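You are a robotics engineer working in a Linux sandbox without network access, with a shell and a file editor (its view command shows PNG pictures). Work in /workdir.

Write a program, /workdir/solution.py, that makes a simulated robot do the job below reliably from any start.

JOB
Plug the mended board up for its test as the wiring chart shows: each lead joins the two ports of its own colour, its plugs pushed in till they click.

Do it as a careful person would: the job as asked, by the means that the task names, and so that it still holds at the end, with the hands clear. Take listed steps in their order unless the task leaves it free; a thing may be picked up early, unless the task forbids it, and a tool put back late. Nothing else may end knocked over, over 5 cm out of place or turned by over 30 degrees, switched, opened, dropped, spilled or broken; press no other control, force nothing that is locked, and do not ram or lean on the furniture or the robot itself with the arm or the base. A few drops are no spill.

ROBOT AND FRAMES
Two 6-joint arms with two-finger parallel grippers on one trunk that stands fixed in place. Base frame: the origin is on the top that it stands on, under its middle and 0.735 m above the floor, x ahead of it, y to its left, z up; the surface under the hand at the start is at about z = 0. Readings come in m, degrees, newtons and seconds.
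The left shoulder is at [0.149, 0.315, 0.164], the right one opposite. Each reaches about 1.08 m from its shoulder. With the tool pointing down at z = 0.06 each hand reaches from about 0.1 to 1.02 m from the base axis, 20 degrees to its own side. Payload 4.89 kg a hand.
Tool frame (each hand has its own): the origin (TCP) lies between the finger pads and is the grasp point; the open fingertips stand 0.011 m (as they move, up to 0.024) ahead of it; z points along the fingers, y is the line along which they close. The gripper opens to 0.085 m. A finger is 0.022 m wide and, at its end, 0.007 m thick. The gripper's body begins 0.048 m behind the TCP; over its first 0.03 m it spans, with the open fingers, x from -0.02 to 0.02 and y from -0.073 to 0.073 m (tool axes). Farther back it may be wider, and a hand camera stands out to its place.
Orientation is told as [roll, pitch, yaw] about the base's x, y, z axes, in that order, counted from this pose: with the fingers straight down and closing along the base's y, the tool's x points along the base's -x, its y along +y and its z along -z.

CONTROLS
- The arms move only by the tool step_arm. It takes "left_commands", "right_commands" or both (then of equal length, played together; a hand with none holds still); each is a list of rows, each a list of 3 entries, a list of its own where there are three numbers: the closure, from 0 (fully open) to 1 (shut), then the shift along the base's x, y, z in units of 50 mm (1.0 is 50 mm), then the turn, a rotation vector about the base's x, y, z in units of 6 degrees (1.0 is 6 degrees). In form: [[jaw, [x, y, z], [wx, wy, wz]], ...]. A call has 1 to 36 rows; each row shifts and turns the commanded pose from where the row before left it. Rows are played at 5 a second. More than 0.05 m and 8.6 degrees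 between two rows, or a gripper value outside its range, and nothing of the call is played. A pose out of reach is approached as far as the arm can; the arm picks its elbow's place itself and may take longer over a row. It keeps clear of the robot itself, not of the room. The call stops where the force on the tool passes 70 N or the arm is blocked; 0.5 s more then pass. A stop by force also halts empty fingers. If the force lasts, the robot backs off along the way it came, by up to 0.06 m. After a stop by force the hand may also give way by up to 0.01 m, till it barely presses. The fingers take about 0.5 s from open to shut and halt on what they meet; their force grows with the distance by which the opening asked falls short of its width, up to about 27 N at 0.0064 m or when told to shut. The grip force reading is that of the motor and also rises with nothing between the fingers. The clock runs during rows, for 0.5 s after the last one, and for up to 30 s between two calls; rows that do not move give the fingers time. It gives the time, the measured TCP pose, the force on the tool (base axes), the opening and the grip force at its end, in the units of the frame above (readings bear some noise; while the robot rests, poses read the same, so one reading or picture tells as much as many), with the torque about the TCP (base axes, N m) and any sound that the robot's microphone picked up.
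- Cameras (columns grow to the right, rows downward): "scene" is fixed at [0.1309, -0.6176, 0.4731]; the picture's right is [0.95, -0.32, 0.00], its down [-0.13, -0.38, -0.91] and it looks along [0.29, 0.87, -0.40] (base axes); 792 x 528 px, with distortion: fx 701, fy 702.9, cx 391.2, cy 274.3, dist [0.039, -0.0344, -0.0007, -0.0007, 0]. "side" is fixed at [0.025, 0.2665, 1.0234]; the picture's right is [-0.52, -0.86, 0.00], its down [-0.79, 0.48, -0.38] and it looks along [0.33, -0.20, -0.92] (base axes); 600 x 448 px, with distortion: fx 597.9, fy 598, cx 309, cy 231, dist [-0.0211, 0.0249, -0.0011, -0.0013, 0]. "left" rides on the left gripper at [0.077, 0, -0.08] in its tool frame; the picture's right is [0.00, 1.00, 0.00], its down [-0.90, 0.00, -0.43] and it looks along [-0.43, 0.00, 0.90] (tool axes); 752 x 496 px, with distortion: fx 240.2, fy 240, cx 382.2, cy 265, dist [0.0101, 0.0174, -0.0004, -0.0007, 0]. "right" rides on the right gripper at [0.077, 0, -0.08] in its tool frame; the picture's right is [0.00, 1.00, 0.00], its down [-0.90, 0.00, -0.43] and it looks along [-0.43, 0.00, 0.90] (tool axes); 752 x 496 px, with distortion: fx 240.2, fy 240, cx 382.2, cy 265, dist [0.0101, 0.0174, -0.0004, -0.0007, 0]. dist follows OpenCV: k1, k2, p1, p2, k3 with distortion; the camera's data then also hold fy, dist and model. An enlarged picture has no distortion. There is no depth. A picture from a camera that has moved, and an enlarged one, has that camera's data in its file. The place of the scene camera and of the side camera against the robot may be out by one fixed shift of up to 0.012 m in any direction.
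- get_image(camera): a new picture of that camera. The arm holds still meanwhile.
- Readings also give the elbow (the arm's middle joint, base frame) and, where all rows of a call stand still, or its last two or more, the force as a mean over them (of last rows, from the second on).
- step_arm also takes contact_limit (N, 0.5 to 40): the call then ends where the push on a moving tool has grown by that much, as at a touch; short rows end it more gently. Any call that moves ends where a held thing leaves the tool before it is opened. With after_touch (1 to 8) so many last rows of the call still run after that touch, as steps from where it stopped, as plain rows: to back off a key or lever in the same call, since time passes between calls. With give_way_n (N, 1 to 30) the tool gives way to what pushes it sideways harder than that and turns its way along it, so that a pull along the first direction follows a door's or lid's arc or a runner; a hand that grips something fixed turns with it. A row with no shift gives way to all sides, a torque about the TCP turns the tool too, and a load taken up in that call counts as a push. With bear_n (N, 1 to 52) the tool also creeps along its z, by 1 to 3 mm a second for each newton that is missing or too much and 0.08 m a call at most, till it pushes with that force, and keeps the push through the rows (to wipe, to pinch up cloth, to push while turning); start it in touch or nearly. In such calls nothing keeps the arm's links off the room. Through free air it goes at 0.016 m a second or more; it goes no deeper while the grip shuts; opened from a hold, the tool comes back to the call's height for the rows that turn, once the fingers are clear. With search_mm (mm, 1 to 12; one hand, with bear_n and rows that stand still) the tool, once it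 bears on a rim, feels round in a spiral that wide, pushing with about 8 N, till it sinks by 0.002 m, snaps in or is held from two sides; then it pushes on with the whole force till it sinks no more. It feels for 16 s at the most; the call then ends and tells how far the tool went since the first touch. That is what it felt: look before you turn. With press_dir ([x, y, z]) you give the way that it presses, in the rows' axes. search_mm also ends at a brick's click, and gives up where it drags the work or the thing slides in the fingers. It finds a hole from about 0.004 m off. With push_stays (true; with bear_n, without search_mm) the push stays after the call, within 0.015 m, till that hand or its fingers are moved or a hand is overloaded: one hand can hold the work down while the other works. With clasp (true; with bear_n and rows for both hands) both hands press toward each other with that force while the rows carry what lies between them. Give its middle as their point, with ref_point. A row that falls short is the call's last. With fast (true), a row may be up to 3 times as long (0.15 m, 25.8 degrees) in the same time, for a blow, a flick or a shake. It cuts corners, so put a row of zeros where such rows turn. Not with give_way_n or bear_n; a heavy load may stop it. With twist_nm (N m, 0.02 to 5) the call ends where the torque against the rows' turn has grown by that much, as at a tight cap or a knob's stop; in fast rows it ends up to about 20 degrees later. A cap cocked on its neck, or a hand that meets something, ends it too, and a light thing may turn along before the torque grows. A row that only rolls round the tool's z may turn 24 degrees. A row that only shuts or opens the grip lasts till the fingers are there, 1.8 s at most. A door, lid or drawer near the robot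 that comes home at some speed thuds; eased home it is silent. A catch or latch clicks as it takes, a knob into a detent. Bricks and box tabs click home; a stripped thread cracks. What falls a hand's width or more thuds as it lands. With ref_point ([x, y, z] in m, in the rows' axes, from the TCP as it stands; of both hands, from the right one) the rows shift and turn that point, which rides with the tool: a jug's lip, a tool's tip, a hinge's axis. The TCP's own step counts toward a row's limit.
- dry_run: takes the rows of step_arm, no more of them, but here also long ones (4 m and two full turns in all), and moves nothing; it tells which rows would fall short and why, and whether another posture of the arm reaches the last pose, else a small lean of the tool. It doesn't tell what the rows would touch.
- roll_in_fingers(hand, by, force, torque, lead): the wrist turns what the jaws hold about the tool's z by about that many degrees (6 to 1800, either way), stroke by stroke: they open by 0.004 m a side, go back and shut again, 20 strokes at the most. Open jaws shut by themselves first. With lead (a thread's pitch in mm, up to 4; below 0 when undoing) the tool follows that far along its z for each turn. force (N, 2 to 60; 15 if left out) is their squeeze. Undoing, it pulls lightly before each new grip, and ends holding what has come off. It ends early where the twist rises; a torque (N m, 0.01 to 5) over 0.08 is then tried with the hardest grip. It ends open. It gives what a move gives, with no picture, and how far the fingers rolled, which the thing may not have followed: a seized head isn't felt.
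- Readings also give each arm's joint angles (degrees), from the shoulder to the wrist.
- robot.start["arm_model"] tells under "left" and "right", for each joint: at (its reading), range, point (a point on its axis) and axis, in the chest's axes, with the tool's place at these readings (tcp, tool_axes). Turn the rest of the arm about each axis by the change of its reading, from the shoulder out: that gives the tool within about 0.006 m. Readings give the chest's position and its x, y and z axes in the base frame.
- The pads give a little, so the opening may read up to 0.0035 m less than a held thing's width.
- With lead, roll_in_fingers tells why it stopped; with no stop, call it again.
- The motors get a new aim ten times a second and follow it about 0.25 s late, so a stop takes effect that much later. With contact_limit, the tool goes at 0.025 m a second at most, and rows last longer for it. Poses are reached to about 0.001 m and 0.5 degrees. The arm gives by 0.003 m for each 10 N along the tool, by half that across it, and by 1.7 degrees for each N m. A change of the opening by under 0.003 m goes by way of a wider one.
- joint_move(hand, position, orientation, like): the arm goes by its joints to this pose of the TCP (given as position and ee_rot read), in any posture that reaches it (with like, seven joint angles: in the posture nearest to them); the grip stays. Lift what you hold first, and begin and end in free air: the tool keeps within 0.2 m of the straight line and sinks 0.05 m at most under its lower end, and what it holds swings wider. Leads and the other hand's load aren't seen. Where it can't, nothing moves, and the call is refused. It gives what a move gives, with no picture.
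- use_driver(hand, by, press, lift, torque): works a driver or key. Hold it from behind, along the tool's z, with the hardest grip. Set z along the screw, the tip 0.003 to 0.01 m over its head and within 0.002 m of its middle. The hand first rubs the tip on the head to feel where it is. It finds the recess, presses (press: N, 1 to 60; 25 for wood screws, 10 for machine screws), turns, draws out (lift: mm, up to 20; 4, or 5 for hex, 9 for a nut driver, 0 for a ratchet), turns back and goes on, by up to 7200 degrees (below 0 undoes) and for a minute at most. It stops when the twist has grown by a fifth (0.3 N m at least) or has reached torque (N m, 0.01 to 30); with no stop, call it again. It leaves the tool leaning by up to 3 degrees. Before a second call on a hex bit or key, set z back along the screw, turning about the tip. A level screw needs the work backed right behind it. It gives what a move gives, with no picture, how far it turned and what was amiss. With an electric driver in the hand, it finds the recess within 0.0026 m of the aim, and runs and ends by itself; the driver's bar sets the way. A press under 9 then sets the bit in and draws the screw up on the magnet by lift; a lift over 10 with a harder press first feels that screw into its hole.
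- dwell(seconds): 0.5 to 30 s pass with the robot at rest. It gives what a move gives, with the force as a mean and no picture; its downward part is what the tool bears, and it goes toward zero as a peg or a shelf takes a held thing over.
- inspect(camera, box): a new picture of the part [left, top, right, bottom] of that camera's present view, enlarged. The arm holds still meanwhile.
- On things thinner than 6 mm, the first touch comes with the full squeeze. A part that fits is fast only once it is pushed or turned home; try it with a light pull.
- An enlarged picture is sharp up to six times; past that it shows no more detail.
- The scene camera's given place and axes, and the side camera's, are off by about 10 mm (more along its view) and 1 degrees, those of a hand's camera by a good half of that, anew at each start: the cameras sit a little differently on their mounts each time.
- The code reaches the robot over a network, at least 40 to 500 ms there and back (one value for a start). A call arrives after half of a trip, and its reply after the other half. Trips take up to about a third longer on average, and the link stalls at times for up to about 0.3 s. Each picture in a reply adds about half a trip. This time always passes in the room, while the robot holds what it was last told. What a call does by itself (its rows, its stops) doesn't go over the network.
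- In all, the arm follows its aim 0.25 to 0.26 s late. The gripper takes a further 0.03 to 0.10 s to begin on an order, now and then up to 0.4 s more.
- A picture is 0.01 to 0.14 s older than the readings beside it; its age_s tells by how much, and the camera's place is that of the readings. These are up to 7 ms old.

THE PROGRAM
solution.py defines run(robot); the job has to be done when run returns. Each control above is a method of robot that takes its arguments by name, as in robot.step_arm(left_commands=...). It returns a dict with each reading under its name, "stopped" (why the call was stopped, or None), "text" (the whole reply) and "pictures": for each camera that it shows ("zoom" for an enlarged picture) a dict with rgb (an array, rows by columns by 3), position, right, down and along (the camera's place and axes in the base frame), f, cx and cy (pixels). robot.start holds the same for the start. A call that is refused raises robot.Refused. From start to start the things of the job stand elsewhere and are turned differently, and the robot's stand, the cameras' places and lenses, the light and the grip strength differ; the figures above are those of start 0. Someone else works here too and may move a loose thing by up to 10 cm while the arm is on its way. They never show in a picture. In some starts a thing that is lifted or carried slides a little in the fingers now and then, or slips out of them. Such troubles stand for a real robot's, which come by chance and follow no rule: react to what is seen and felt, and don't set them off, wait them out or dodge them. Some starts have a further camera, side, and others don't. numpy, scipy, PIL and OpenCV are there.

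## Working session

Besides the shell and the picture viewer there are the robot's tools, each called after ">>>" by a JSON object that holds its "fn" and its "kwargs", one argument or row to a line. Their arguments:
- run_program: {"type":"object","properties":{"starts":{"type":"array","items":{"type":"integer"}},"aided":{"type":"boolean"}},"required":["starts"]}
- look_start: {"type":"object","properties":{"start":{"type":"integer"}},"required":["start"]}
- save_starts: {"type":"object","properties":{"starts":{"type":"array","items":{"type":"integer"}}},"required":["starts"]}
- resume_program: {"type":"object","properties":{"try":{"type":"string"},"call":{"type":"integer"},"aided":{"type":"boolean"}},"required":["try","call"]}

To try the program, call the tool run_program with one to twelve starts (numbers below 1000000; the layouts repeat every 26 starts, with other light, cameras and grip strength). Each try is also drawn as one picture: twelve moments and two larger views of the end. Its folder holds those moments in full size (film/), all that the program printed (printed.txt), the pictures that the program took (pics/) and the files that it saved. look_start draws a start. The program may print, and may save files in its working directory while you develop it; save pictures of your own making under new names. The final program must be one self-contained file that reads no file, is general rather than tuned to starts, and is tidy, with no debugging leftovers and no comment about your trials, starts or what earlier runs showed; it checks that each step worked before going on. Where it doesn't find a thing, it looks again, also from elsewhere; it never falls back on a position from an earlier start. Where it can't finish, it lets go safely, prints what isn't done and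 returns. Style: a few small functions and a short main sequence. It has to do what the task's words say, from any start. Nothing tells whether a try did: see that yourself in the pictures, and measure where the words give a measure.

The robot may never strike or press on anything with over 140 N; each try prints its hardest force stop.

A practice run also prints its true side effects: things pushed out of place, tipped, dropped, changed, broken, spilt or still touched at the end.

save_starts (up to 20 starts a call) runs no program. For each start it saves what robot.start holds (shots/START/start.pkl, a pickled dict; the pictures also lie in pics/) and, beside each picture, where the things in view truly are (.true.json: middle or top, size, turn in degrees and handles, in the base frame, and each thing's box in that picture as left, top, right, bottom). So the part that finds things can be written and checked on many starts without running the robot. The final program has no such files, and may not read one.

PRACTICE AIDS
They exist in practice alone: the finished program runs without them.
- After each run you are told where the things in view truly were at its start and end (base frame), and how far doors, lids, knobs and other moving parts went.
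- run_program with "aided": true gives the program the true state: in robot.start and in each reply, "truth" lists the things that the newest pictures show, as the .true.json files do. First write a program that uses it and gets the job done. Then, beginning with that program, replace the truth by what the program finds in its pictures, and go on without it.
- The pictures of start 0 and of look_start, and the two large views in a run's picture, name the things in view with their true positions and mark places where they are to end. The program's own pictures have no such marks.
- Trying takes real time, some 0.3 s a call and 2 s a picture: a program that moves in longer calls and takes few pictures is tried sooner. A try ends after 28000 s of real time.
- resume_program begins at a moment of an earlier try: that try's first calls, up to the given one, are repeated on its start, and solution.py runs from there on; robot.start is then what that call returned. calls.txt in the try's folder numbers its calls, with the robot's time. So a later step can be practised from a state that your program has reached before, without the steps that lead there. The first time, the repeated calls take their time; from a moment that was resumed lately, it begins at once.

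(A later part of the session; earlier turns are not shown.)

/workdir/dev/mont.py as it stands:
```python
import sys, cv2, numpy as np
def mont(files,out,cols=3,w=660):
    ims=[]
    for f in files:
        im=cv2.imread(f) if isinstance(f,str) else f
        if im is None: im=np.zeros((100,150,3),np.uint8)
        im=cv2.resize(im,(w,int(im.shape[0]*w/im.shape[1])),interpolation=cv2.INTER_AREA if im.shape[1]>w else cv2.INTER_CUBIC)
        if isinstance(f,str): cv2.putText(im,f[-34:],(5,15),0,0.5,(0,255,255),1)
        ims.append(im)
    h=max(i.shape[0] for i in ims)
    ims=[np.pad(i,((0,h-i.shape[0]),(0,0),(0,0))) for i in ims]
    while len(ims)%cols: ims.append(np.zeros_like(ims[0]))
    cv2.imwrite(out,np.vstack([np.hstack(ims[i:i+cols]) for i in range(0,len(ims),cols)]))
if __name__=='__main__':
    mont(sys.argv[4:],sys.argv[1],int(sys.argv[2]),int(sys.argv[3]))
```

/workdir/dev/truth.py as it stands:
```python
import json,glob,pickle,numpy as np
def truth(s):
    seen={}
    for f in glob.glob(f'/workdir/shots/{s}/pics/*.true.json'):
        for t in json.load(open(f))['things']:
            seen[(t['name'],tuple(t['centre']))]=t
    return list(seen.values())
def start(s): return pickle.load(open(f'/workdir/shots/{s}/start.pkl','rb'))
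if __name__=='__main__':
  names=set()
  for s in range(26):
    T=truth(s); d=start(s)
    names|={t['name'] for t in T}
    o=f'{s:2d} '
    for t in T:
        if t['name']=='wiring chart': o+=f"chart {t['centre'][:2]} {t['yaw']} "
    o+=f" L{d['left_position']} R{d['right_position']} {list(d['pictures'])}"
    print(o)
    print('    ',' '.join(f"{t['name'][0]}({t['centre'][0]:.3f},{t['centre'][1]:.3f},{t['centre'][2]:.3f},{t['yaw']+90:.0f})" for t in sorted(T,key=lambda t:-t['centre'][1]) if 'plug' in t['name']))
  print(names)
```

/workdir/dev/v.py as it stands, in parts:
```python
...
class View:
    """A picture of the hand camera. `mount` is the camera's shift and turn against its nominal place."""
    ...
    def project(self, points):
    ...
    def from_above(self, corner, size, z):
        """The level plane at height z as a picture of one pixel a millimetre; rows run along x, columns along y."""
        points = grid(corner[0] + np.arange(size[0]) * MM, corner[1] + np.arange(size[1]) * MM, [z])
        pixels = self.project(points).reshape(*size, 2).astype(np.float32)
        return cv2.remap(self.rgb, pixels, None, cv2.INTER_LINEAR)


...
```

View /workdir/start0/pics/000_side.png

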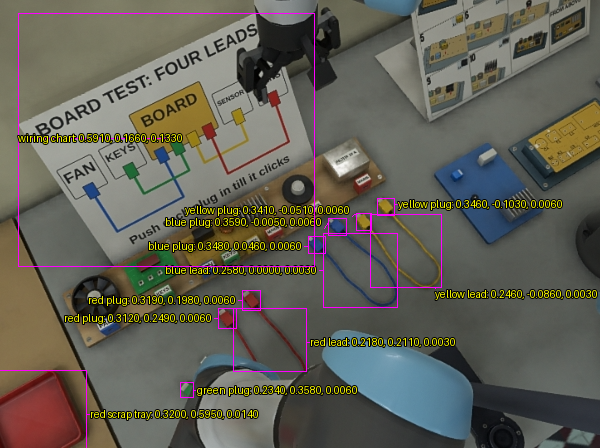

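```bash
cd /workdir && cat dev/lay.py && python3 dev/lay.py; cat dev/sm.py; cat dev/t_plug.py; cat runs/013_start1/log.txt | head -60
```

```text
import sys; sys.path[:0]=['dev']
from truth import *
import cv2
ims=[]
COL={'red':(0,0,220),'green':(0,160,0),'blue':(220,80,0),'yellow':(0,190,220)}
PU={'red':[-.066,-.255],'yellow':[-.022,-.15],'green':[.022,.15],'blue':[.066,.255]}
for s in range(26):
    T=truth(s); tr=[t for t in T if t['name']=='red scrap tray']
    if tr: face,yc=tr[0]['centre'][0]+.07,tr[0]['centre'][1]-.425
    else:
        ch=[t for t in T if t['name']=='wiring chart'][0]['centre']; face,yc=round((ch[0]-.2-.39)/.05)*.05+.39,round((ch[1]-.17)/.05)*.05+.17
    im=np.full((420,800,3),255,np.uint8)
    px=lambda x,y:(int(600-y*1000),int(480-x*1000))
    cv2.circle(im,px(0.06,0.42),250,(200,200,200),1); cv2.circle(im,px(0.06,0.42),80,(150,150,150),-1); cv2.circle(im,px(0,0),55,(150,150,150),-1)
    for c in PU:
        for u in PU[c]: cv2.rectangle(im,px(face,yc+u-.014),px(face+.018,yc+u+.014),COL[c],-1)
    o=f'{s:2d} f{face:.2f} y{yc:.2f} '
    for t in sorted(T,key=lambda t:-t['centre'][1]):
        c=t['name'].split()[0]
        if t['name'].endswith(' plug'):
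            cv2.drawContours(im,[cv2.boxPoints((px(*t['centre'][:2]),(18,38),-(t['yaw']+90))).astype(int)],0,COL[c],-1)
            o+=f"{c[0]}({(t['centre'][1]-yc)*1000:4.0f},{(face-t['centre'][0])*1000:3.0f}{'*' if np.hypot(t['centre'][0]-.06,t['centre'][1]-.42)<.26 else ' '}) "
        if t['name'].endswith(' lead'):
            cv2.polylines(im,[np.array([px(*q[:2]) for q in t['corners']])],False,COL[c],3)
    cv2.putText(im,str(s),(10,40),0,1.3,(0,0,0),2); cv2.rectangle(im,(0,0),(799,419),(0,0,0),2)
    ims.append(im); print(o)
from mont import mont
mont(ims,'dev/m1.png',5,400)
 0 f0.39 y0.17 g( 188,156*) g( 140,136*) r(  79, 78 ) r(  28, 71 ) b(-124, 42 ) b(-175, 31 ) y(-221, 49 ) y(-273, 44 ) 
 1 f0.44 y0.17 g( 244,142*) g( 198,118 ) r(  51, 46 ) r(   0, 54 ) b( -44, 73 ) b( -96, 70 ) y(-251, 51 ) y(-302, 38 ) 
 2 f0.44 y0.22 g( 192, 73 ) g( 145, 95 ) r(  82, 95 ) r(  39,123 ) b(  -0, 60 ) b( -52, 58 ) y(-160,101 ) y(-211,110 ) 
 3 f0.39 y0.17 g( 227, 31 ) g( 176, 37 ) r(  42, 88 ) r(   0,119 ) b(  -2, 22 ) b( -54, 26 ) y(-209, 59 ) y(-254, 33 ) 
 4 f0.39 y0.17 g( 273, 56 ) g( 208, 24 ) r( 134, 25 ) r( 101, 77 ) b(  39, 21 ) b( -13, 30 ) y(-162, 38 ) y(-213, 26 ) 
 5 f0.44 y0.17 g( 182,115 ) g( 137,104 ) r(  89, 49 ) r(  38, 60 ) b( -58, 70 ) b(-106, 71 ) y(-172, 39 ) y(-221, 40 ) 
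 6 f0.39 y0.17 g( 239, 36 ) g( 189, 26 ) r( 124,110*) r(  85, 93 ) b( -64, 40 ) b(-114, 25 ) y(-195, 81 ) y(-246, 73 ) 
 7 f0.39 y0.17 g( 281, 57 ) g( 234, 33 ) r(  81,116 ) r(  33, 96 ) b(-108, 22 ) y(-151,121 ) b(-157, 38 ) y(-202,117 ) 
 8 f0.39 y0.17 g( 276, 29 ) g( 225, 40 ) r(  57, 44 ) r(   5, 42 ) b( -41, 77 ) b( -93, 77 ) y(-157,103 ) y(-208, 93 ) 
 9 f0.44 y0.22 g( 223, 35 ) g( 178, 60 ) r(  45,126 ) r(  -3,106 ) b( -73,102 ) b(-124, 90 ) y(-194,108 ) y(-244, 93 ) 
10 f0.39 y0.17 g( 254, 49 ) g( 202, 46 ) r(  53, 65 ) r(   8, 90 ) b( -18, 29 ) b( -70, 29 ) y(-148, 69 ) y(-199, 78 ) 
11 f0.39 y0.22 g( 241, 35 ) g( 191, 49 ) r(  47,110 ) r(  -4,117 ) b( -95, 43 ) b(-144, 60 ) y(-150,167 ) y(-195,194 ) 
12 f0.39 y0.17 g( 195, 40 ) g( 143, 40 ) r(  50, 56 ) r(   3, 34 ) b( -88, 48 ) b(-139, 39 ) y(-223, 45 ) y(-272, 63 ) 
13 f0.44 y0.17 g( 251,103 ) g( 199, 99 ) r( 146, 65 ) r(  95, 59 ) b( -29,104 ) b( -79,114 ) y(-164, 90 ) y(-216, 92 ) 
14 f0.39 y0.17 g( 278, 48 ) g( 227, 40 ) r( 107, 96 ) r(  56,105 ) b( -99,119 ) b(-140, 77 ) y(-206,107 ) y(-253,126 ) 
15 f0.39 y0.17 g( 178, 80 ) g( 129, 61 ) r(  84, 40 ) r(  33, 33 ) b( -47, 81 ) b( -93, 56 ) y(-180,109 ) y(-232,109 ) 
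16 f0.44 y0.17 g( 230,157*) g( 185,129*) r( 115, 79 ) r(  69,104 ) b(   7, 61 ) b( -44, 68 ) y(-181, 49 ) y(-229, 27 ) 
17 f0.44 y0.22 g( 227,111 ) g( 181, 88 ) r( 125, 61 ) r(  75, 45 ) b( -17,116 ) b( -67,131 ) y(-140, 58 ) y(-190, 45 ) 
18 f0.44 y0.17 g( 192, 89 ) g( 145,112 ) r(  84, 38 ) r(  32, 37 ) b( -28, 60 ) b( -80, 58 ) y(-166,160 ) y(-218,152 ) 
19 f0.44 y0.27 g( 231,133*) g( 185,109 ) r( 135,104 ) r(  87, 87 ) b(  82, 25 ) b(  38, 54 ) y(-221, 48 ) y(-264, 78 ) 
20 f0.39 y0.17 g( 203, 94*) g( 161, 59 ) r(  79,103 ) r(  30,124 ) b( -79,109 ) b(-122, 79 ) y(-129,142 ) y(-180,149 ) 
21 f0.39 y0.17 g( 193, 84*) g( 146, 61 ) r(  88,135*) r(  43,108 ) b( -47,106 ) b( -95, 88 ) y(-238, 83 ) y(-287, 66 ) 
22 f0.39 y0.17 g( 287, 47 ) g( 237, 61 ) r(  50, 94 ) r(  -1,105 ) b( -98, 59 ) b(-148, 73 ) y(-197, 99 ) y(-249,100 ) 
23 f0.39 y0.17 g( 180,171*) g( 132,151*) r(  79, 79 ) r(  33,102 ) b( -49, 46 ) b( -94, 21 ) y(-217, 65 ) y(-263, 87 ) 
24 f0.39 y0.17 g( 205,101*) g( 159, 77 ) r(  73,123 ) r(  59, 99 ) b(  31, 38 ) b( -18, 55 ) y(-216, 37 ) y(-268, 37 ) 
25 f0.39 y0.17 g( 133, 20 ) r(  94,116 ) g(  81, 26 ) r(  56, 84 ) b(  28, 88 ) b( -48, 99 ) y(-225, 83 ) y(-268,112 ) 
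import sys,pickle,cv2
sys.path.insert(0,'/workdir/dev')
from mont import mont
S=pickle.load(open(sys.argv[1]+'/shots.pkl','rb'))
tags=sys.argv[2].split(',')
ims=[]
for i,s in enumerate(S):
    if s['tag'] in tags or tags==['all']:
        im=s['rgb'][...,::-1].copy(); cv2.putText(im,f"{i} {s['cam']} {s['tag']}",(5,20),0,0.7,(0,255,255),2); ims.append(im)
if len(sys.argv)>5: ims=eval('ims['+sys.argv[5]+']')
mont(ims,'/workdir/dev/m1.png',int(sys.argv[3]),int(sys.argv[4]))
import sys,pickle,time; sys.path[:0]=['dev']
from v import *
np.set_printoptions(linewidth=250,suppress=True)
def tplugs(T):
    out=[]
    for t in T:
        if t['name'].endswith(' plug'):
            a=t['yaw']+90; out.append((t['name'][:-5],np.array(t['centre']),a))
    return out
def cmp(F,T):
    o=''
    for p in F:
        c=p.middle
        m=[t for t in tplugs(T) if t[0]==p.colour and apart(t[1],c)<.012]
        if m: e=turn(-p.yaw).apply(c-m[0][1])*1000; o+=f" {p.colour[0]}({e[0]:.1f},{e[1]:.1f},{(p.yaw-m[0][2]+180)%360-180:.0f}|{p.score:.2f})"
        else: o+=f" FALSE-{p.colour[0]}({c[0]:.3f},{c[1]:.3f}|{p.score:.2f})"
    return o
if __name__=='__main__':
  M={}
  for d in sys.argv[1:]:
    S=pickle.load(open(d+'/shots.pkl','rb'))
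    V=[View(s,np.zeros(6)) for s in S if s['tag'] in('first','cal')]
    t=time.time(); row=find_label_row(V[0]); m,pl,mi=calibrate(V,row); M[d]=m
    print(d,(m[:3]*1000).round(2),np.degrees(m[3:]).round(2),pl.mean(0).round(4),((pl[:,1]-pl[:,1].mean())*1000).round(1),len(mi)//2,np.median(mi).round(2),round(time.time()-t,1))
    for sub in ([0,1,2,3,7,8],[0,1,2,4,6,3]):
        m2,pl2,mi=calibrate([View(V[i].picture,np.zeros(6)) for i in sub],row); print('    sub',((m2-m)[:3]*1000).round(2),np.degrees((m2-m)[3:]).round(2),abs(pl2-pl).max().round(4))
    face,yc=pl[:,0].mean()-.01,pl[:,1].mean()
    for s in S:
        if s['tag'] in('survey','close'):
            t=time.time()
            if s['tag']=='survey': F=find_plugs(View(s,m),COLOURS,np.array([0.08,yc-.42]),(int((face-.08)/MM),840))
            else:
                v=View(s,m); c=v.origin+v.axes[:,2]*0
                g=s['tcp']+s['rot']@[-.05,0,0]; F=find_plugs(v,COLOURS,g[:2]-.07,(140,140))
            print('  ',s['tag'],round(time.time()-t,1),cmp(F,s['truth']))
  pickle.dump(M,open('dev/mounts.pkl','wb'))
MV 3.0 [ 0.35 -0.4   0.35] [-0.9 -0.8  0. ] [ 0.3 -0.2  0. ] 0.0852 True [0.0, -0.3, 0.0] []
MV 6.3 [0.3801 0.1709 0.1755] [-2.7  0.2 -0.6] [ 0.1 -0.2 -0.2] 0.0337 True [-0.3, 0.2, 0.0] []
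MV 7.7 [0.3801 0.1709 0.0655] [-2.5 -0.7  0.5] [ 0.1 -0.2 -0.2] 0.0337 True [0.1, 0.2, 0.4] []
MV 10.0 [0.3801 0.1709 0.0255] [-0.9 -1.   1.1] [-0.  -0.2 -0.2] 0.0337 True [-0.4, -0.1, 0.3] []
MV 11.6 [0.3801 0.1709 0.0255] [-0.8 -1.   0.8] [-0.  -0.2 -0.2] 0.018 True [0.8, 0.2, 0.2] []
MV 13.2 [0.3801 0.1709 0.0755] [-1.3 -1.   0.4] [-0.  -0.2 -0.2] 0.018 True [-0.2, -0.4, 0.7] []
MV 14.4 [0.3845 0.104  0.0729] [-2.5  0.5  0.7] [0.1 0.  0.1] 0.018 True [-0.4, -0.1, 1.1] []
MV 15.5 [0.4095 0.104  0.0529] [-2.5 -0.1  1.1] [0.1 0.  0.1] 0.018 True [0.1, 0.0, 0.5] []
--- tiny moves
MV 16.5 [0.4095 0.1043 0.0529] [-1.7  0.   1.1] [0.1 0.  0.1] 0.018 True [-0.3, -0.6, -0.5] []
MV 17.5 [0.4095 0.104  0.0529] [-2.   0.1  1.2] [0.1 0.  0. ] 0.018 True [-0.8, 0.3, -0.4] []
MV 18.5 [0.4095 0.1043 0.0529] [-1.  -0.5  1.1] [0.1 0.  0. ] 0.018 True [-0.5, 0.4, -0.6] []
MV 19.4 [0.4095 0.104  0.0529] [-1.  -0.2  1.1] [0.1 0.  0. ] 0.018 True [-0.1, 0.2, 0.3] []
MV 20.4 [0.4095 0.1043 0.0529] [-1.  -0.5  1.1] [0.1 0.  0. ] 0.018 True [-0.7, 0.6, 0.1] []
MV 21.4 [0.4095 0.104  0.0529] [-1.  -0.2  1.1] [0.1 0.  0. ] 0.018 True [0.1, 0.7, 0.1] []
MV 22.4 [0.4095 0.1043 0.0529] [-1.1 -0.4  0.2] [0.1 0.  0. ] 0.018 True [1.2, 0.5, 1.0] []
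MV 23.3 [0.4095 0.104  0.0529] [-1.1 -0.1  0.2] [0.1 0.  0. ] 0.018 True [0.3, -0.9, 1.0] []
--- 0 0 0
MV 24.5 [0.4115 0.104  0.0529] [-0.4 -1.   0.2] [0.1 0.  0.1] 0.018 True [0.5, -0.6, -0.4] []
28.7 [0.4234 0.1035 0.0537] [-2.0, -0.2, -0.4] stopped in row 3 (left hand): it sank and bears again, or is held from two sides; the commanded pose is now the measured one ['the left tool went since the first touch: [0.0072, 0.0003, 0.0007]', 'heard: snap', 'stopped in row 3 (left hand): it sank and bears again, or is held from two sides; the commanded pose is now the measured one']
   truth [0.429, 0.104, 0.033] -90.0 86 [  6.5   0.3 -20.4]
MV 30.7 [0.4094 0.1035 0.0537] [ 0.6  0.4 -0.2] [0.2 0.4 0.1] 0.018 True [-0.7, -0.1, -0.1] ['heard: pop']
--- 2 0 0
MV 31.9 [0.4115 0.106  0.0529] [0.7 0.2 0.2] [0.1 0.2 0.2] 0.018 True [-0.6, -0.4, -0.1] []
37.2 [0.4239 0.104  0.0543] [-1.5, 0.4, -0.3] stopped in row 3 (left hand): it sank and bears again, or is held from two sides; the commanded pose is now the measured one ['the left tool went since the first touch: [0.0086, -0.0022, 0.0008]', 'heard: snap', 'stopped in row 3 (left hand): it sank and bears again, or is held from two sides; the commanded pose is now the measured one']
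   truth [0.429, 0.104, 0.033] -90.0 85 [  6.7   0.2 -20.8]
MV 39.2 [0.4099 0.104  0.0543] [-0.2  0.5 -0.1] [0. 0. 0.] 0.018 True [0.0, -0.5, 0.0] ['heard: pop']
--- 0 2 0
MV 40.4 [0.4115 0.104  0.0549] [ 0.2  0.3 -0.4] [ 0.2 -0.  -0.1] 0.018 True [0.5, -0.6, 0.3] []
44.3 [0.4234 0.1044 0.0542] [-1.5, -0.2, -0.3] stopped in row 3 (left hand): it sank and bears again, or is held from two sides; the commanded pose is now the measured one ['the left tool went since the first touch: [0.0068, 0.0, 0.0007]', 'heard: snap', 'stopped in row 3 (left hand): it sank and bears again, or is held from two sides; the commanded pose is now the measured one']
   truth [0.429, 0.104, 0.034] -90.0 84 [  6.6  -0.2 -19.9]
MV 46.3 [0.4094 0.1044 0.0542] [-0.1  0.4  0.3] [0. 0. 0.] 0.018 True [-1.0, 0.0, -0.7] ['heard: pop']
--- 0 -2 0
MV 47.5 [0.4115 0.104  0.0509] [-0.5  0.4 -0.2] [-0.1  0.   0. ] 0.018 True [-0.1, 0.1, -0.1] []
53.6 [0.4234 0.104  0.0543] [-1.4, 0.3, 0.3] stopped in row 3 (left hand): it sank and bears again, or is held from two sides; the commanded pose is now the measured one ['the left tool went since the first touch: [0.008, -0.0007, 0.0036]', 'heard: snap', 'stopped in row 3 (left hand): it sank and bears again, or is held from two sides; the commanded pose is now the measured one']
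   truth [0.429, 0.104, 0.034] -90.0 84 [  6.6   0.  -20. ]
MV 55.6 [0.4094 0.104  0.0543] [ 0.  -0.4  0.2] [0. 0. 0.] 0.018 True [-0.6, -0.1, 0.3] ['heard: pop']
--- -3 2 0
MV 56.7 [0.4115 0.101  0.0549] [-0.3 -0.5  0.1] [ 0.   0.  -0.2] 0.018 True [0.0, 0.1, -0.1] []
62.4 [0.4236 0.1037 0.0544] [-0.9, -1.1, 0.3] stopped in row 3 (left hand): it sank and bears again, or is held from two sides; the commanded pose is now the measured one ['the left tool went since the first touch: [0.0082, 0.0025, -0.0004]', 'heard: snap', 'stopped in row 3 (left hand): it sank and bears again, or is held from two sides; the commanded pose is now the measured one']
   truth [0.429, 0.104, 0.034] -90.0 84 [  6.5   0.1 -20.1]
MV 64.4 [0.4096 0.1037 0.0544] [-0.2 -0.1 -0.5] [0. 0. 0.] 0.018 True [-0.2, 0.0, 0.8] ['heard: pop']
--- 3 -3 0
MV 65.6 [0.4115 0.107  0.0499] [-0.2 -0.1  0.4] [ 0.2  0.2 -0. ] 0.018 True [-0.5, -0.2, -0.1] []
71.8 [0.4231 0.1042 0.0541] [-1.5, -0.7, 0.3] stopped in row 3 (left hand): it sank and bears again, or is held from two sides; the commanded pose is now the measured one ['the left tool went since the first touch: [0.008, -0.0026, 0.0039]', 'heard: snap', 'stopped in row 3 (left hand): it sank and bears again, or is held from two sides; the commanded pose is now the measured one']
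   truth [0.429, 0.104, 0.033] -90.0 85 [  6.8  -0.2 -20.8]
MV 73.8 [0.4091 0.1042 0.0541] [-0.1  0.2  0.7] [-0.   0.  -0.1] 0.018 True [-0.7, 0.0, -0.2] ['heard: pop']
--- 0 4 0
MV 75.0 [0.4115 0.104  0.0569] [-0.2 -0.1  0.2] [-0.2 -0.1  0.2] 0.018 True [0.4, 0.0, -0.5] []
80.5 [0.4237 0.1044 0.055 ] [-1.4, 0.6, -0.9] stopped in row 3 (left hand): it sank and bears again, or is held from two sides; the commanded pose is now the measured one ['the left tool went since the first touch: [0.0086, 0.0, -0.0019]', 'heard: snap', 'stopped in row 3 (left hand): it sank and bears again, or is held from two sides; the commanded pose is now the measured one']
   truth [0.428, 0.104, 0.034] -90.0 82 [  5.8  -0.  -20.6]
MV 82.5 [0.4097 0.1044 0.055 ] [-0.2  0.4  0.2] [-0.1  0.1 -0.1] 0.018 True [-0.4, -0.3, -0.4] ['heard: pop']
--- 0 0 7
MV 83.6 [0.4141 0.104  0.0558] [-0.   0.4  0.2] [-0.2  0.2 -0.1] 0.018 True [-0.7, -0.3, -0.4] []
90.4 [0.426  0.1044 0.0592] [-0.9, 0.6, -0.8] stopped in row 3 (left hand): it sank and bears again, or is held from two sides; the commanded pose is now the measured one ['the left tool went since the first touch: [0.0072, -0.0003, 0.0024]', 'stopped in row 3 (left hand): it sank and bears again, or is held from two sides; the commanded pose is now the measured one']
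   truth [0.426, 0.104, 0.038] -90.0 71 [  5.8  -0.2 -20.4]
MV 92.4 [0.412  0.1044 0.0592] [ 0.   0.6 -0.1] [ 0.   0.1 -0. ] 0.018 True [-0.1, -0.4, -0.3] []
--- 1 -2 -7
MV 93.9 [0.4092 0.105  0.0476] [-0.3 -0.6 -0.3] [0.1 0.  0. ] 0.018 True [0.6, -0.1, -0.6] []
100.0 [0.4211 0.1038 0.0516] [-1.1, -1.2, -0.8] stopped in row 3 (left hand): it sank and bears again, or is held from two sides; the commanded pose is now the measured one ['the left tool went since the first touch: [0.0083, -0.0011, 0.0045]', 'heard: snap', 'stopped in row 3 (left hand): it sank and bears again, or is held from two sides; the commanded pose is now the measured one']
```

```bash
cd /workdir && ls shots | head -40; ls shots/0 shots/0/pics; cat shots/0/pics/*left.true.json | head -80; python3 - <<'E'
import pickle
s=pickle.load(open('/workdir/shots/0/start.pkl','rb'))
print(s.keys()); print(s['arm_model']['left']); print({k:v for k,v in s['pictures']['left'].items() if k!='rgb'})
E
```

```text
0
1
10
11
12
13
14
15
16
17
18
19
2
20
21
22
23
24
25
3
4
5
6
7
8
9
shots/0:
pics
start.pkl

shots/0/pics:
000_left.json
000_left.png
000_left.true.json
000_right.json
000_right.png
000_right.true.json
000_scene.json
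000_scene.png
000_scene.true.json
000_side.json
000_side.png
000_side.true.json
{"time_s": 0.0, "things": [{"name": "blue lead", "centre": [0.258, 0.0, 0.003], "corners": [[0.342, -0.009, 0.006], [0.33, 0.042, 0.006], [0.193, 0.007, 0.002], [0.201, -0.028, 0.002]], "top_z": 0.006, "box": [-109, -12, 68, 159]}, {"name": "blue plug", "centre": [0.348, 0.046, 0.006], "size": [0.018, 0.012, 0.038], "yaw": -78.0, "tilt": 90, "foot_top_z": [0.0, 0.012], "box": [59, 151, 93, 179]}, {"name": "blue plug", "centre": [0.359, -0.005, 0.006], "size": [0.018, 0.012, 0.038], "yaw": -78.0, "tilt": 90, "foot_top_z": [0.0, 0.012], "box": [23, 157, 60, 185]}, {"name": "green lead", "centre": [0.154, 0.295, 0.003], "corners": [[0.237, 0.303, 0.006], [0.217, 0.351, 0.006], [0.092, 0.289, 0.002], [0.111, 0.254, 0.002]], "top_z": 0.006, "box": [167, -15, 264, 87]}, {"name": "green plug", "centre": [0.234, 0.358, 0.006], "size": [0.018, 0.012, 0.038], "yaw": -67.0, "tilt": 90, "foot_top_z": [0.0, 0.012], "box": [258, 68, 283, 103]}, {"name": "green plug", "centre": [0.254, 0.31, 0.006], "size": [0.018, 0.012, 0.038], "yaw": -67.0, "tilt": 90, "foot_top_z": [0.0, 0.012], "box": [226, 85, 252, 118]}, {"name": "yellow lead", "centre": [0.246, -0.086, 0.003], "corners": [[0.328, -0.105, 0.006], [0.323, -0.053, 0.006], [0.181, -0.076, 0.002], [0.191, -0.116, 0.002]], "top_z": 0.006, "box": [-95, 46, -18, 142]}, {"name": "yellow plug", "centre": [0.341, -0.051, 0.006], "size": [0.018, 0.012, 0.038], "yaw": -85.0, "tilt": 90, "foot_top_z": [0.0, 0.012], "box": [-32, 138, 13, 170]}, {"name": "yellow plug", "centre": [0.346, -0.103, 0.006], "size": [0.018, 0.012, 0.038], "yaw": -85.0, "tilt": 90, "foot_top_z": [0.0, 0.012], "box": [-79, 137, -30, 171]}, {"name": "red lead", "centre": [0.218, 0.211, 0.003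], "corners": [[0.301, 0.195, 0.006], [0.294, 0.247, 0.006], [0.154, 0.219, 0.002], [0.155, 0.185, 0.002]], "top_z": 0.006, "box": [105, 0, 206, 136]}, {"name": "red plug", "centre": [0.312, 0.249, 0.006], "size": [0.018, 0.012, 0.038], "yaw": -83.0, "tilt": 90, "foot_top_z": [0.0, 0.012], "box": [198, 132, 220, 161]}, {"name": "red plug", "centre": [0.319, 0.198, 0.006], "size": [0.018, 0.012, 0.038], "yaw": -83.0, "tilt": 90, "foot_top_z": [0.0, 0.012], "box": [164, 135, 188, 164]}, {"name": "wiring chart", "centre": [0.591, 0.166, 0.133], "size": [0.42, 0.178, 0.265], "yaw": -90.0, "tilt": 0, "foot_top_z": [0.0, 0.265], "box": [-100, 256, 318, 506]}, {"name": "red scrap tray", "centre": [0.32, 0.595, 0.014], "size": [0.125, 0.125, 0.028], "yaw": -90.0, "tilt": 0, "foot_top_z": [0.0, 0.028], "box": [392, 105, 485, 199]}, {"name": "new copper stator", "centre": [0.41, 0.715, 0.019], "size": [0.073, 0.073, 0.038], "yaw": -90.0, "tilt": 0, "foot_top_z": [0.0, 0.038], "box": [475, 192, 525, 238]}, {"name": "burnt stator", "centre": [0.235, 0.715, 0.019], "size": [0.073, 0.073, 0.038], "yaw": -90.0, "tilt": 0, "foot_top_z": [0.0, 0.038], "box": [498, 45, 566, 120]}]}dict_keys(['stopped', 'text', 'time_s', 'left_position', 'left_ee_rot', 'left_contact_force', 'left_moment', 'left_gripper_width', 'left_grasp_force', 'left_joint angles', 'left_elbow', 'right_position', 'right_ee_rot', 'right_contact_force', 'right_moment', 'right_gripper_width', 'right_grasp_force', 'right_joint angles', 'right_elbow', 'chest position', 'chest axes', 'pictures', 'arm_model'])
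{'at': [-40.22, -24.48, 0.0, 107.69, 83.22, 89.99, -40.23], 'range': [[-170.0, 170.0], [-95.0, 112.0], [0.0, 0.0], [2.0, 164.0], [-66.0, 273.0], [-170.0, 170.0], [-175.0, 175.0]], 'point': [[0.06, 0.42, 0.0], [0.1491, 0.3146, 0.0], [0.1491, 0.3146, 0.0], [-0.0699, 0.3009, 0.3868], [0.2273, 0.5523, 0.4332], [0.3093, 0.4553, 0.4332], [0.3857, 0.5199, 0.3332]], 'axis': [[0.0, 0.0, -1.0], [-0.6458, 0.7635, 0.0], [0.0, 0.0, 0.0], [-0.6458, 0.7635, 0.0], [0.6458, -0.7635, 0.0], [0.7635, 0.6458, 0.0001], [-0.0002, 0.0, 1.0]], 'slides': [False, False, False, False, False, False, False], 'tcp': [0.3857, 0.5199, 0.1912], 'tool_axes': [[-1.0, 0.0001, -0.0002], [0.0001, 1.0, 0.0], [0.0002, 0.0, -1.0]]}
{'position': array([0.309 , 0.5196, 0.4351]), 'right': array([-8.e-04,  1.e+00, -5.e-04]), 'down': array([9.014e-01, 9.000e-04, 4.329e-01]), 'along': array([ 4.329e-01, -1.000e-04, -9.014e-01]), 'f': 240.2, 'cx': 382.2, 'cy': 265.0, 'fy': 240.0, 'dist': array([ 0.0101,  0.0174, -0.0004, -0.0007,  0.    ]), 'model': 'radial', 'age_s': 0.021}
```

View /workdir/dev/m1.png

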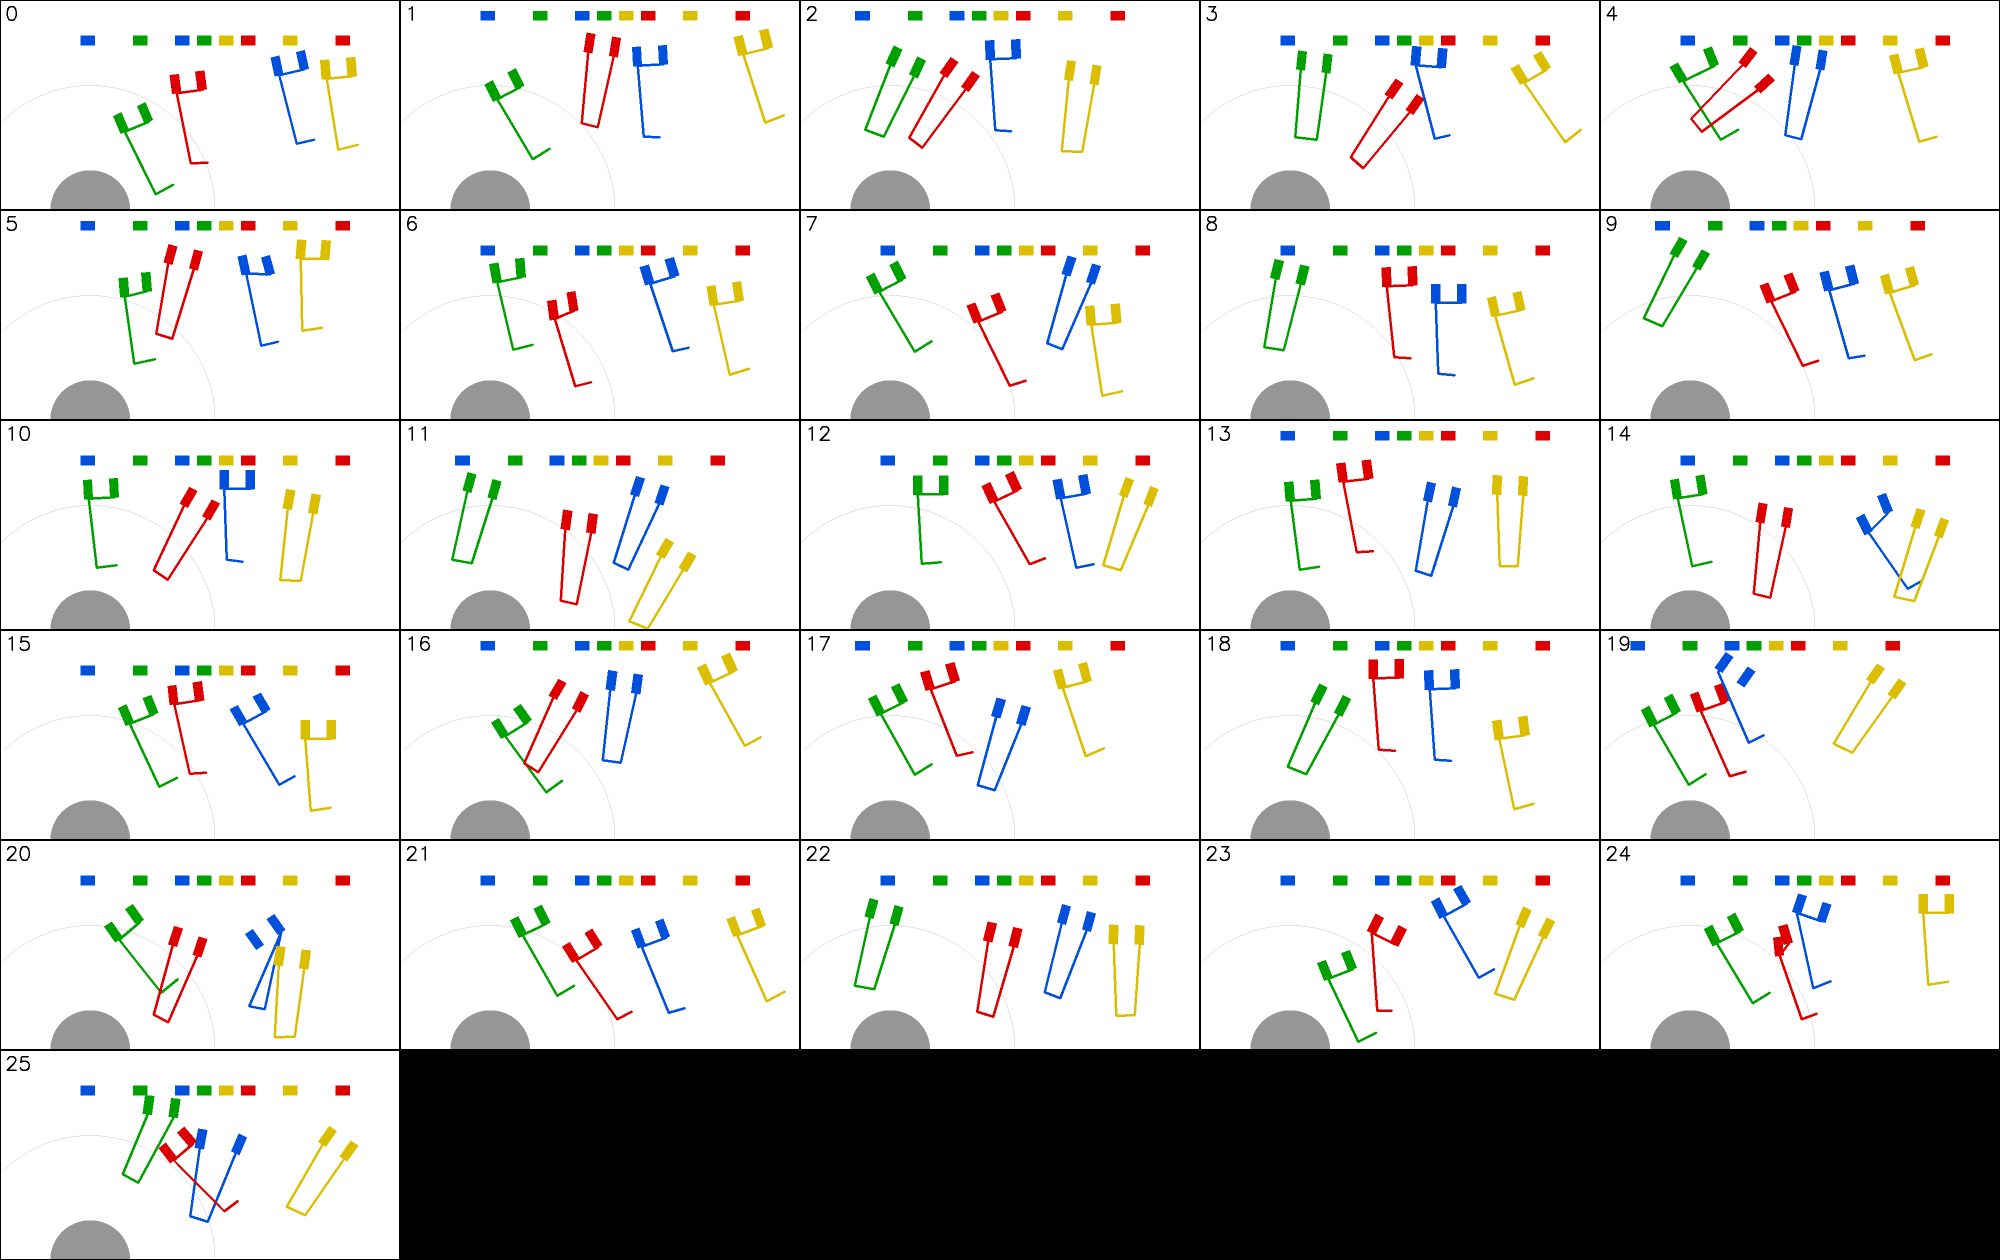

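```bash
cd /workdir && ls runs/013_start1 runs/010_start0 runs/011_start1; cat dev/t_held.py; cat runs/011_start1/log.txt | head -70
```

```text
runs/010_start0:
calls.txt
film
film.png
pics
printed.txt
shots.pkl
solution.py

runs/011_start1:
calls.txt
film
film.png
pics
printed.txt
shots.pkl
solution.py

runs/013_start1:
calls.txt
film
film.png
log.txt
pics
printed.txt
shots.pkl
solution.py
import sys,pickle,time; sys.path[:0]=['dev']
from t_plug import *
M=pickle.load(open('dev/mounts.pkl','rb')); M['runs/013_start1']=M['runs/011_start1']; E=[]
for d in sys.argv[1:]:
    S=pickle.load(open(d+'/shots.pkl','rb')); o=d[-7:]; m=M[d]
    for s in S:
        if s['tag']=='close':
            g=s['tcp']+s['rot']@[-.05,0,0]; F=find_plugs(View(s,m),COLOURS,g[:2]-.07,(140,140)); F=[p for p in F if apart(p.middle,g)<.02]
            print(o); o=cmp(F,s['truth'])+' :: '
        if s['tag']=='held':
            P=[t for t in s['truth'] if t['name'].endswith('plug')]
            t=min(P,key=lambda t:np.linalg.norm(t['centre']-s['tcp']))
            q=(t['centre']-s['tcp'])@s['rot']; R=Rotation.from_matrix(s['rot']); tp=R.as_euler('xyz',degrees=True)[1]
            t0=time.time(); c,pitch,sc=held_pose(View(s,m),t['name'][:-5],s['tcp'],R)
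            pt=(90-t['tilt'])*(1 if t['yaw']<0 else -1)-tp
            e=(c-q)*1000; E.append([*e,pitch-pt]); o+=f" ({e[0]:.1f},{e[1]:.1f},{e[2]:.1f},p{pitch:.1f}/{pt:.0f}|{sc})"
    print(o)
print(np.mean(E,0).round(2),np.std(E,0).round(2),time.time()-t0)cat: runs/011_start1/log.txt: No such file or directory
```

```bash
cd /workdir && df -h . | tail -1; ls runs/011_start1/pics | head -8; cat runs/011_start1/pics/$(ls runs/011_start1/pics | grep json | tail -1); echo; sed -n '/^def run/,$p' runs/011_start1/solution.py; python3 - <<'E'
import pickle,sys,numpy as np
sys.path.insert(0,'dev')
from truth import *
L=[];R=[]
for s in range(26):
    d=pickle.load(open(f'/workdir/shots/{s}/start.pkl','rb'))
    L.append(d['left_position']+d['left_ee_rot'] if isinstance(d['left_position'],list) else np.r_[d['left_position'],d['left_ee_rot']]); R.append(np.r_[d['right_position'],d['right_ee_rot']])
    for t in truth(s):
        if t['name'].endswith('plug') and (t['tilt']!=90 or t['centre'][2]!=0.006): print(s,t['name'],t['centre'],t['yaw'],t['tilt'])
    if s<3: print(d['arm_model']['left']['point'][0],d['chest position'],d['left_gripper_width'])
print(np.min(L,0),np.max(L,0));print(np.min(R,0),np.max(R,0))
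print([(t['name'],t['centre'],t.get('size')) for t in truth(0) if 'plug' not in t['name'] and 'lead' not in t['name']])
E
```

```text
/dev/vda        252G  2.1G   80G   3% /
000_left.json
000_left.png
000_right.json
000_right.png
000_scene.json
000_scene.png
000_side.json
000_side.png
{"position": [0.2679, 0.1706, 0.3614], "right": [0.0031, 1.0, -0.0023], "down": [0.9627, -0.0023, 0.2705], "along": [0.2705, -0.003, -0.9627], "f": 240.2, "cx": 382.2, "cy": 265.0, "fy": 240.0, "dist": [0.0101, 0.0174, -0.0004, -0.0007, 0], "model": "radial", "age_s": 0.04}
def run(robot):
    L,R=Arm(robot,'left'),Arm(robot,'right')
    R.move([0.35,-0.4,0.35])
    L.move([0.36,0.2,0.25],turn(),rest=2)
    v=L.look(tag='first'); T=v.picture['truth']
    ch=[t for t in T if t['name']=='wiring chart'][0]['centre']
    A=np.array([ch[0]-0.2,ch[1],0.044])
    for dy,yaw,pitch,roll in [(0,45,0,0),(0,0,-22,0),(-.03,-45,0,0),(-.05,0,0,25),(0,0,20,0),(.05,0,0,-25),(.15,0,0,0),(-.15,0,0,0)]:
        Rm=turn(yaw,pitch,roll)
        L.move(A+[0,dy,0]+Rm.apply([0.005,0,0.11]),Rm,rest=2); L.look(tag='cal'); L.look(A+[0.01,dy,0],2.5,tag='calz')
    L.move([0.33,0.17,0.27],turn(0,10),jaw=1,rest=2); T=L.look(tag='survey').picture['truth']
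    for col in ('yellow','blue','red','green'):
        c=sorted([p for p in plugs(T) if p[0]==col],key=lambda p:p[1][1])
        if not c: continue
        _,c,yaw=c[0]
        if np.hypot(c[0]-0.06,c[1]-0.42)<0.27: continue
        Rm=turn(yaw)
        L.move([*(c+Rm.apply([0.05,0,0]))[:2],0.1],Rm,jaw=0.6,rest=2); T=L.look(c,3,tag='close').picture['truth']
        c2=[p for p in plugs(T) if p[0]==col and np.linalg.norm(p[1]-c)<0.01]
        if c2:
            g=c+Rm.apply([-0.006,0,0.0195])
            L.move(g+[0,0,0.04]); L.move(g,step=0.01,contact_limit=12); L.move(jaw=1,rest=2)
            def inhand(): L.look(L.position+L.rotation.apply([0.004,0,-0.018]),4,tag='held')
            inhand()
            L.move(g+[0,0,0.05],step=0.02,rest=1); inhand()
            p=np.array([A[0]-0.012-0.025,A[1]+{'yellow':-.022,'blue':.066,'red':-.066,'green':.022}[col],0.052])
            L.move(p+[-0.02,0,0.025],turn(),step=0.02); L.move(p,rest=1); inhand()
            L.move(p+[-0.02,0,0.025]); L.move(g+[0,0,0.05],Rm,step=0.02); inhand()
            L.move(g+[0,0,0.002],step=0.01,contact_limit=10); L.move(jaw=0.6,rest=1); L.move(g+[0,0,0.08])
        L.move([0.33,0.17,0.27],turn(0,10),jaw=1,rest=2); T=L.look(tag='survey').picture['truth']
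    pickle.dump(SHOTS,open('shots.pkl','wb'))
[0.06, 0.42, 0.0] [-0.0001, 0.0, 0.1639] 0.0851
[0.06, 0.42, 0.0] [0.0001, -0.0, 0.164] 0.0852
[0.06, 0.42, 0.0] [-0.0, -0.0, 0.1643] 0.0848
4 green plug [0.366, 0.378, 0.007] -68.0 87
4 red plug [0.313, 0.271, 0.006] -137.0 88
5 green plug [0.336, 0.307, 0.006] -86.0 88
14 yellow plug [0.283, -0.036, 0.007] -108.0 87
16 green plug [0.311, 0.355, 0.006] -56.0 89
20 red plug [0.287, 0.249, 0.006] -109.0 89
25 blue plug [0.302, 0.198, 0.007] -100.0 85
[ 0.1739  0.4689  0.2547 -0.1    -0.1     0.    ] [0.5394 0.8143 0.3595 0.1    0.     0.    ]
[ 0.384   0.0042  0.2549  0.     -0.1     0.    ] [0.4749 0.0931 0.3603 0.1    0.     0.    ]
[('wiring chart', [0.591, 0.166, 0.133], [0.42, 0.178, 0.265]), ('red scrap tray', [0.32, 0.595, 0.014], [0.125, 0.125, 0.028]), ('new copper stator', [0.41, 0.715, 0.019], [0.073, 0.073, 0.038]), ('burnt stator', [0.235, 0.715, 0.019], [0.073, 0.073, 0.038])]
```

```bash
cd /workdir && python3 - <<'E'
import pickle,sys,numpy as np,cv2
sys.path.insert(0,'dev')
from v import *
from mont import mont
from truth import truth
ims=[]
for s in (3,4,7,25):
    d=pickle.load(open(f'/workdir/shots/{s}/start.pkl','rb'))
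    v=View(d['pictures']['right'],np.zeros(6))
    print(s,d['right_position'],[(t['name'],t['centre']) for t in truth(s) if 'tray' in t['name'] or 'chart' in t['name']])
    top=v.from_above(np.array([0.25,-0.05]),(250,450),0.012)[::-1,::-1,::-1].astype(np.uint8)
    ims.append(cv2.resize(top,None,fx=2,fy=2))
mont(ims,'dev/m1.png',2,800)
E
```

```text
3 [0.3864, 0.0425, 0.3009] [('red scrap tray', [0.32, 0.595, 0.014]), ('wiring chart', [0.593, 0.17, 0.133])]
4 [0.4735, 0.0396, 0.2633] [('wiring chart', [0.6, 0.166, 0.133]), ('red scrap tray', [0.32, 0.595, 0.014])]
7 [0.4744, 0.0162, 0.2563] [('wiring chart', [0.593, 0.17, 0.133]), ('red scrap tray', [0.32, 0.595, 0.014])]
25 [0.4736, 0.0313, 0.2637] [('wiring chart', [0.595, 0.251, 0.133]), ('red scrap tray', [0.32, 0.595, 0.014])]
```

View /workdir/dev/m1.png

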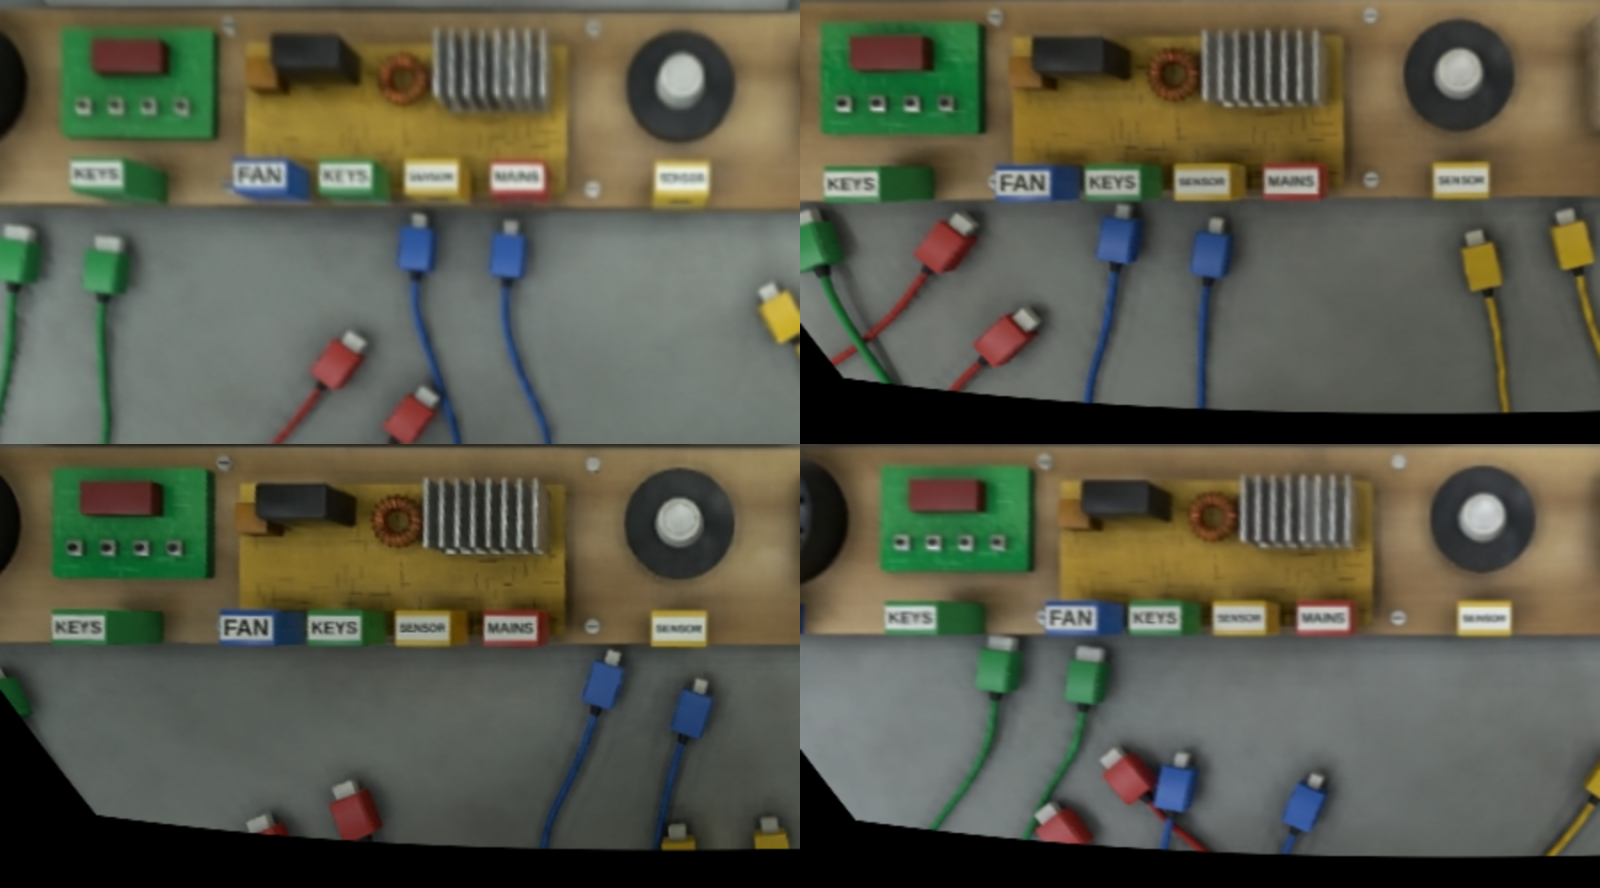

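```bash
cd /workdir && python3 - <<'E'
import pickle,sys,numpy as np,cv2
sys.path.insert(0,'dev')
from v import *
from mont import mont
M=pickle.load(open('dev/mounts.pkl','rb')); d='runs/011_start1'
S=pickle.load(open(d+'/shots.pkl','rb'))
ims=[]
for s in [s for s in S if s['tag']=='calz'][:6]:
    v=View(s,M[d]); im=s['rgb'][...,::-1].copy()
    for x,z,c in ((.44,.012,(0,0,255)),(.43,.012,(255,0,0)),(.44,0,(0,255,255))):
        for y in np.arange(-0.1,.5,.01):
            p=v.project([x,y,z]); cv2.circle(im,tuple(p.round().astype(int).tolist()),2,c,-1)
    ims.append(im)
mont(ims,'dev/m1.png',3,640)
E
```

```text
(no output)
```

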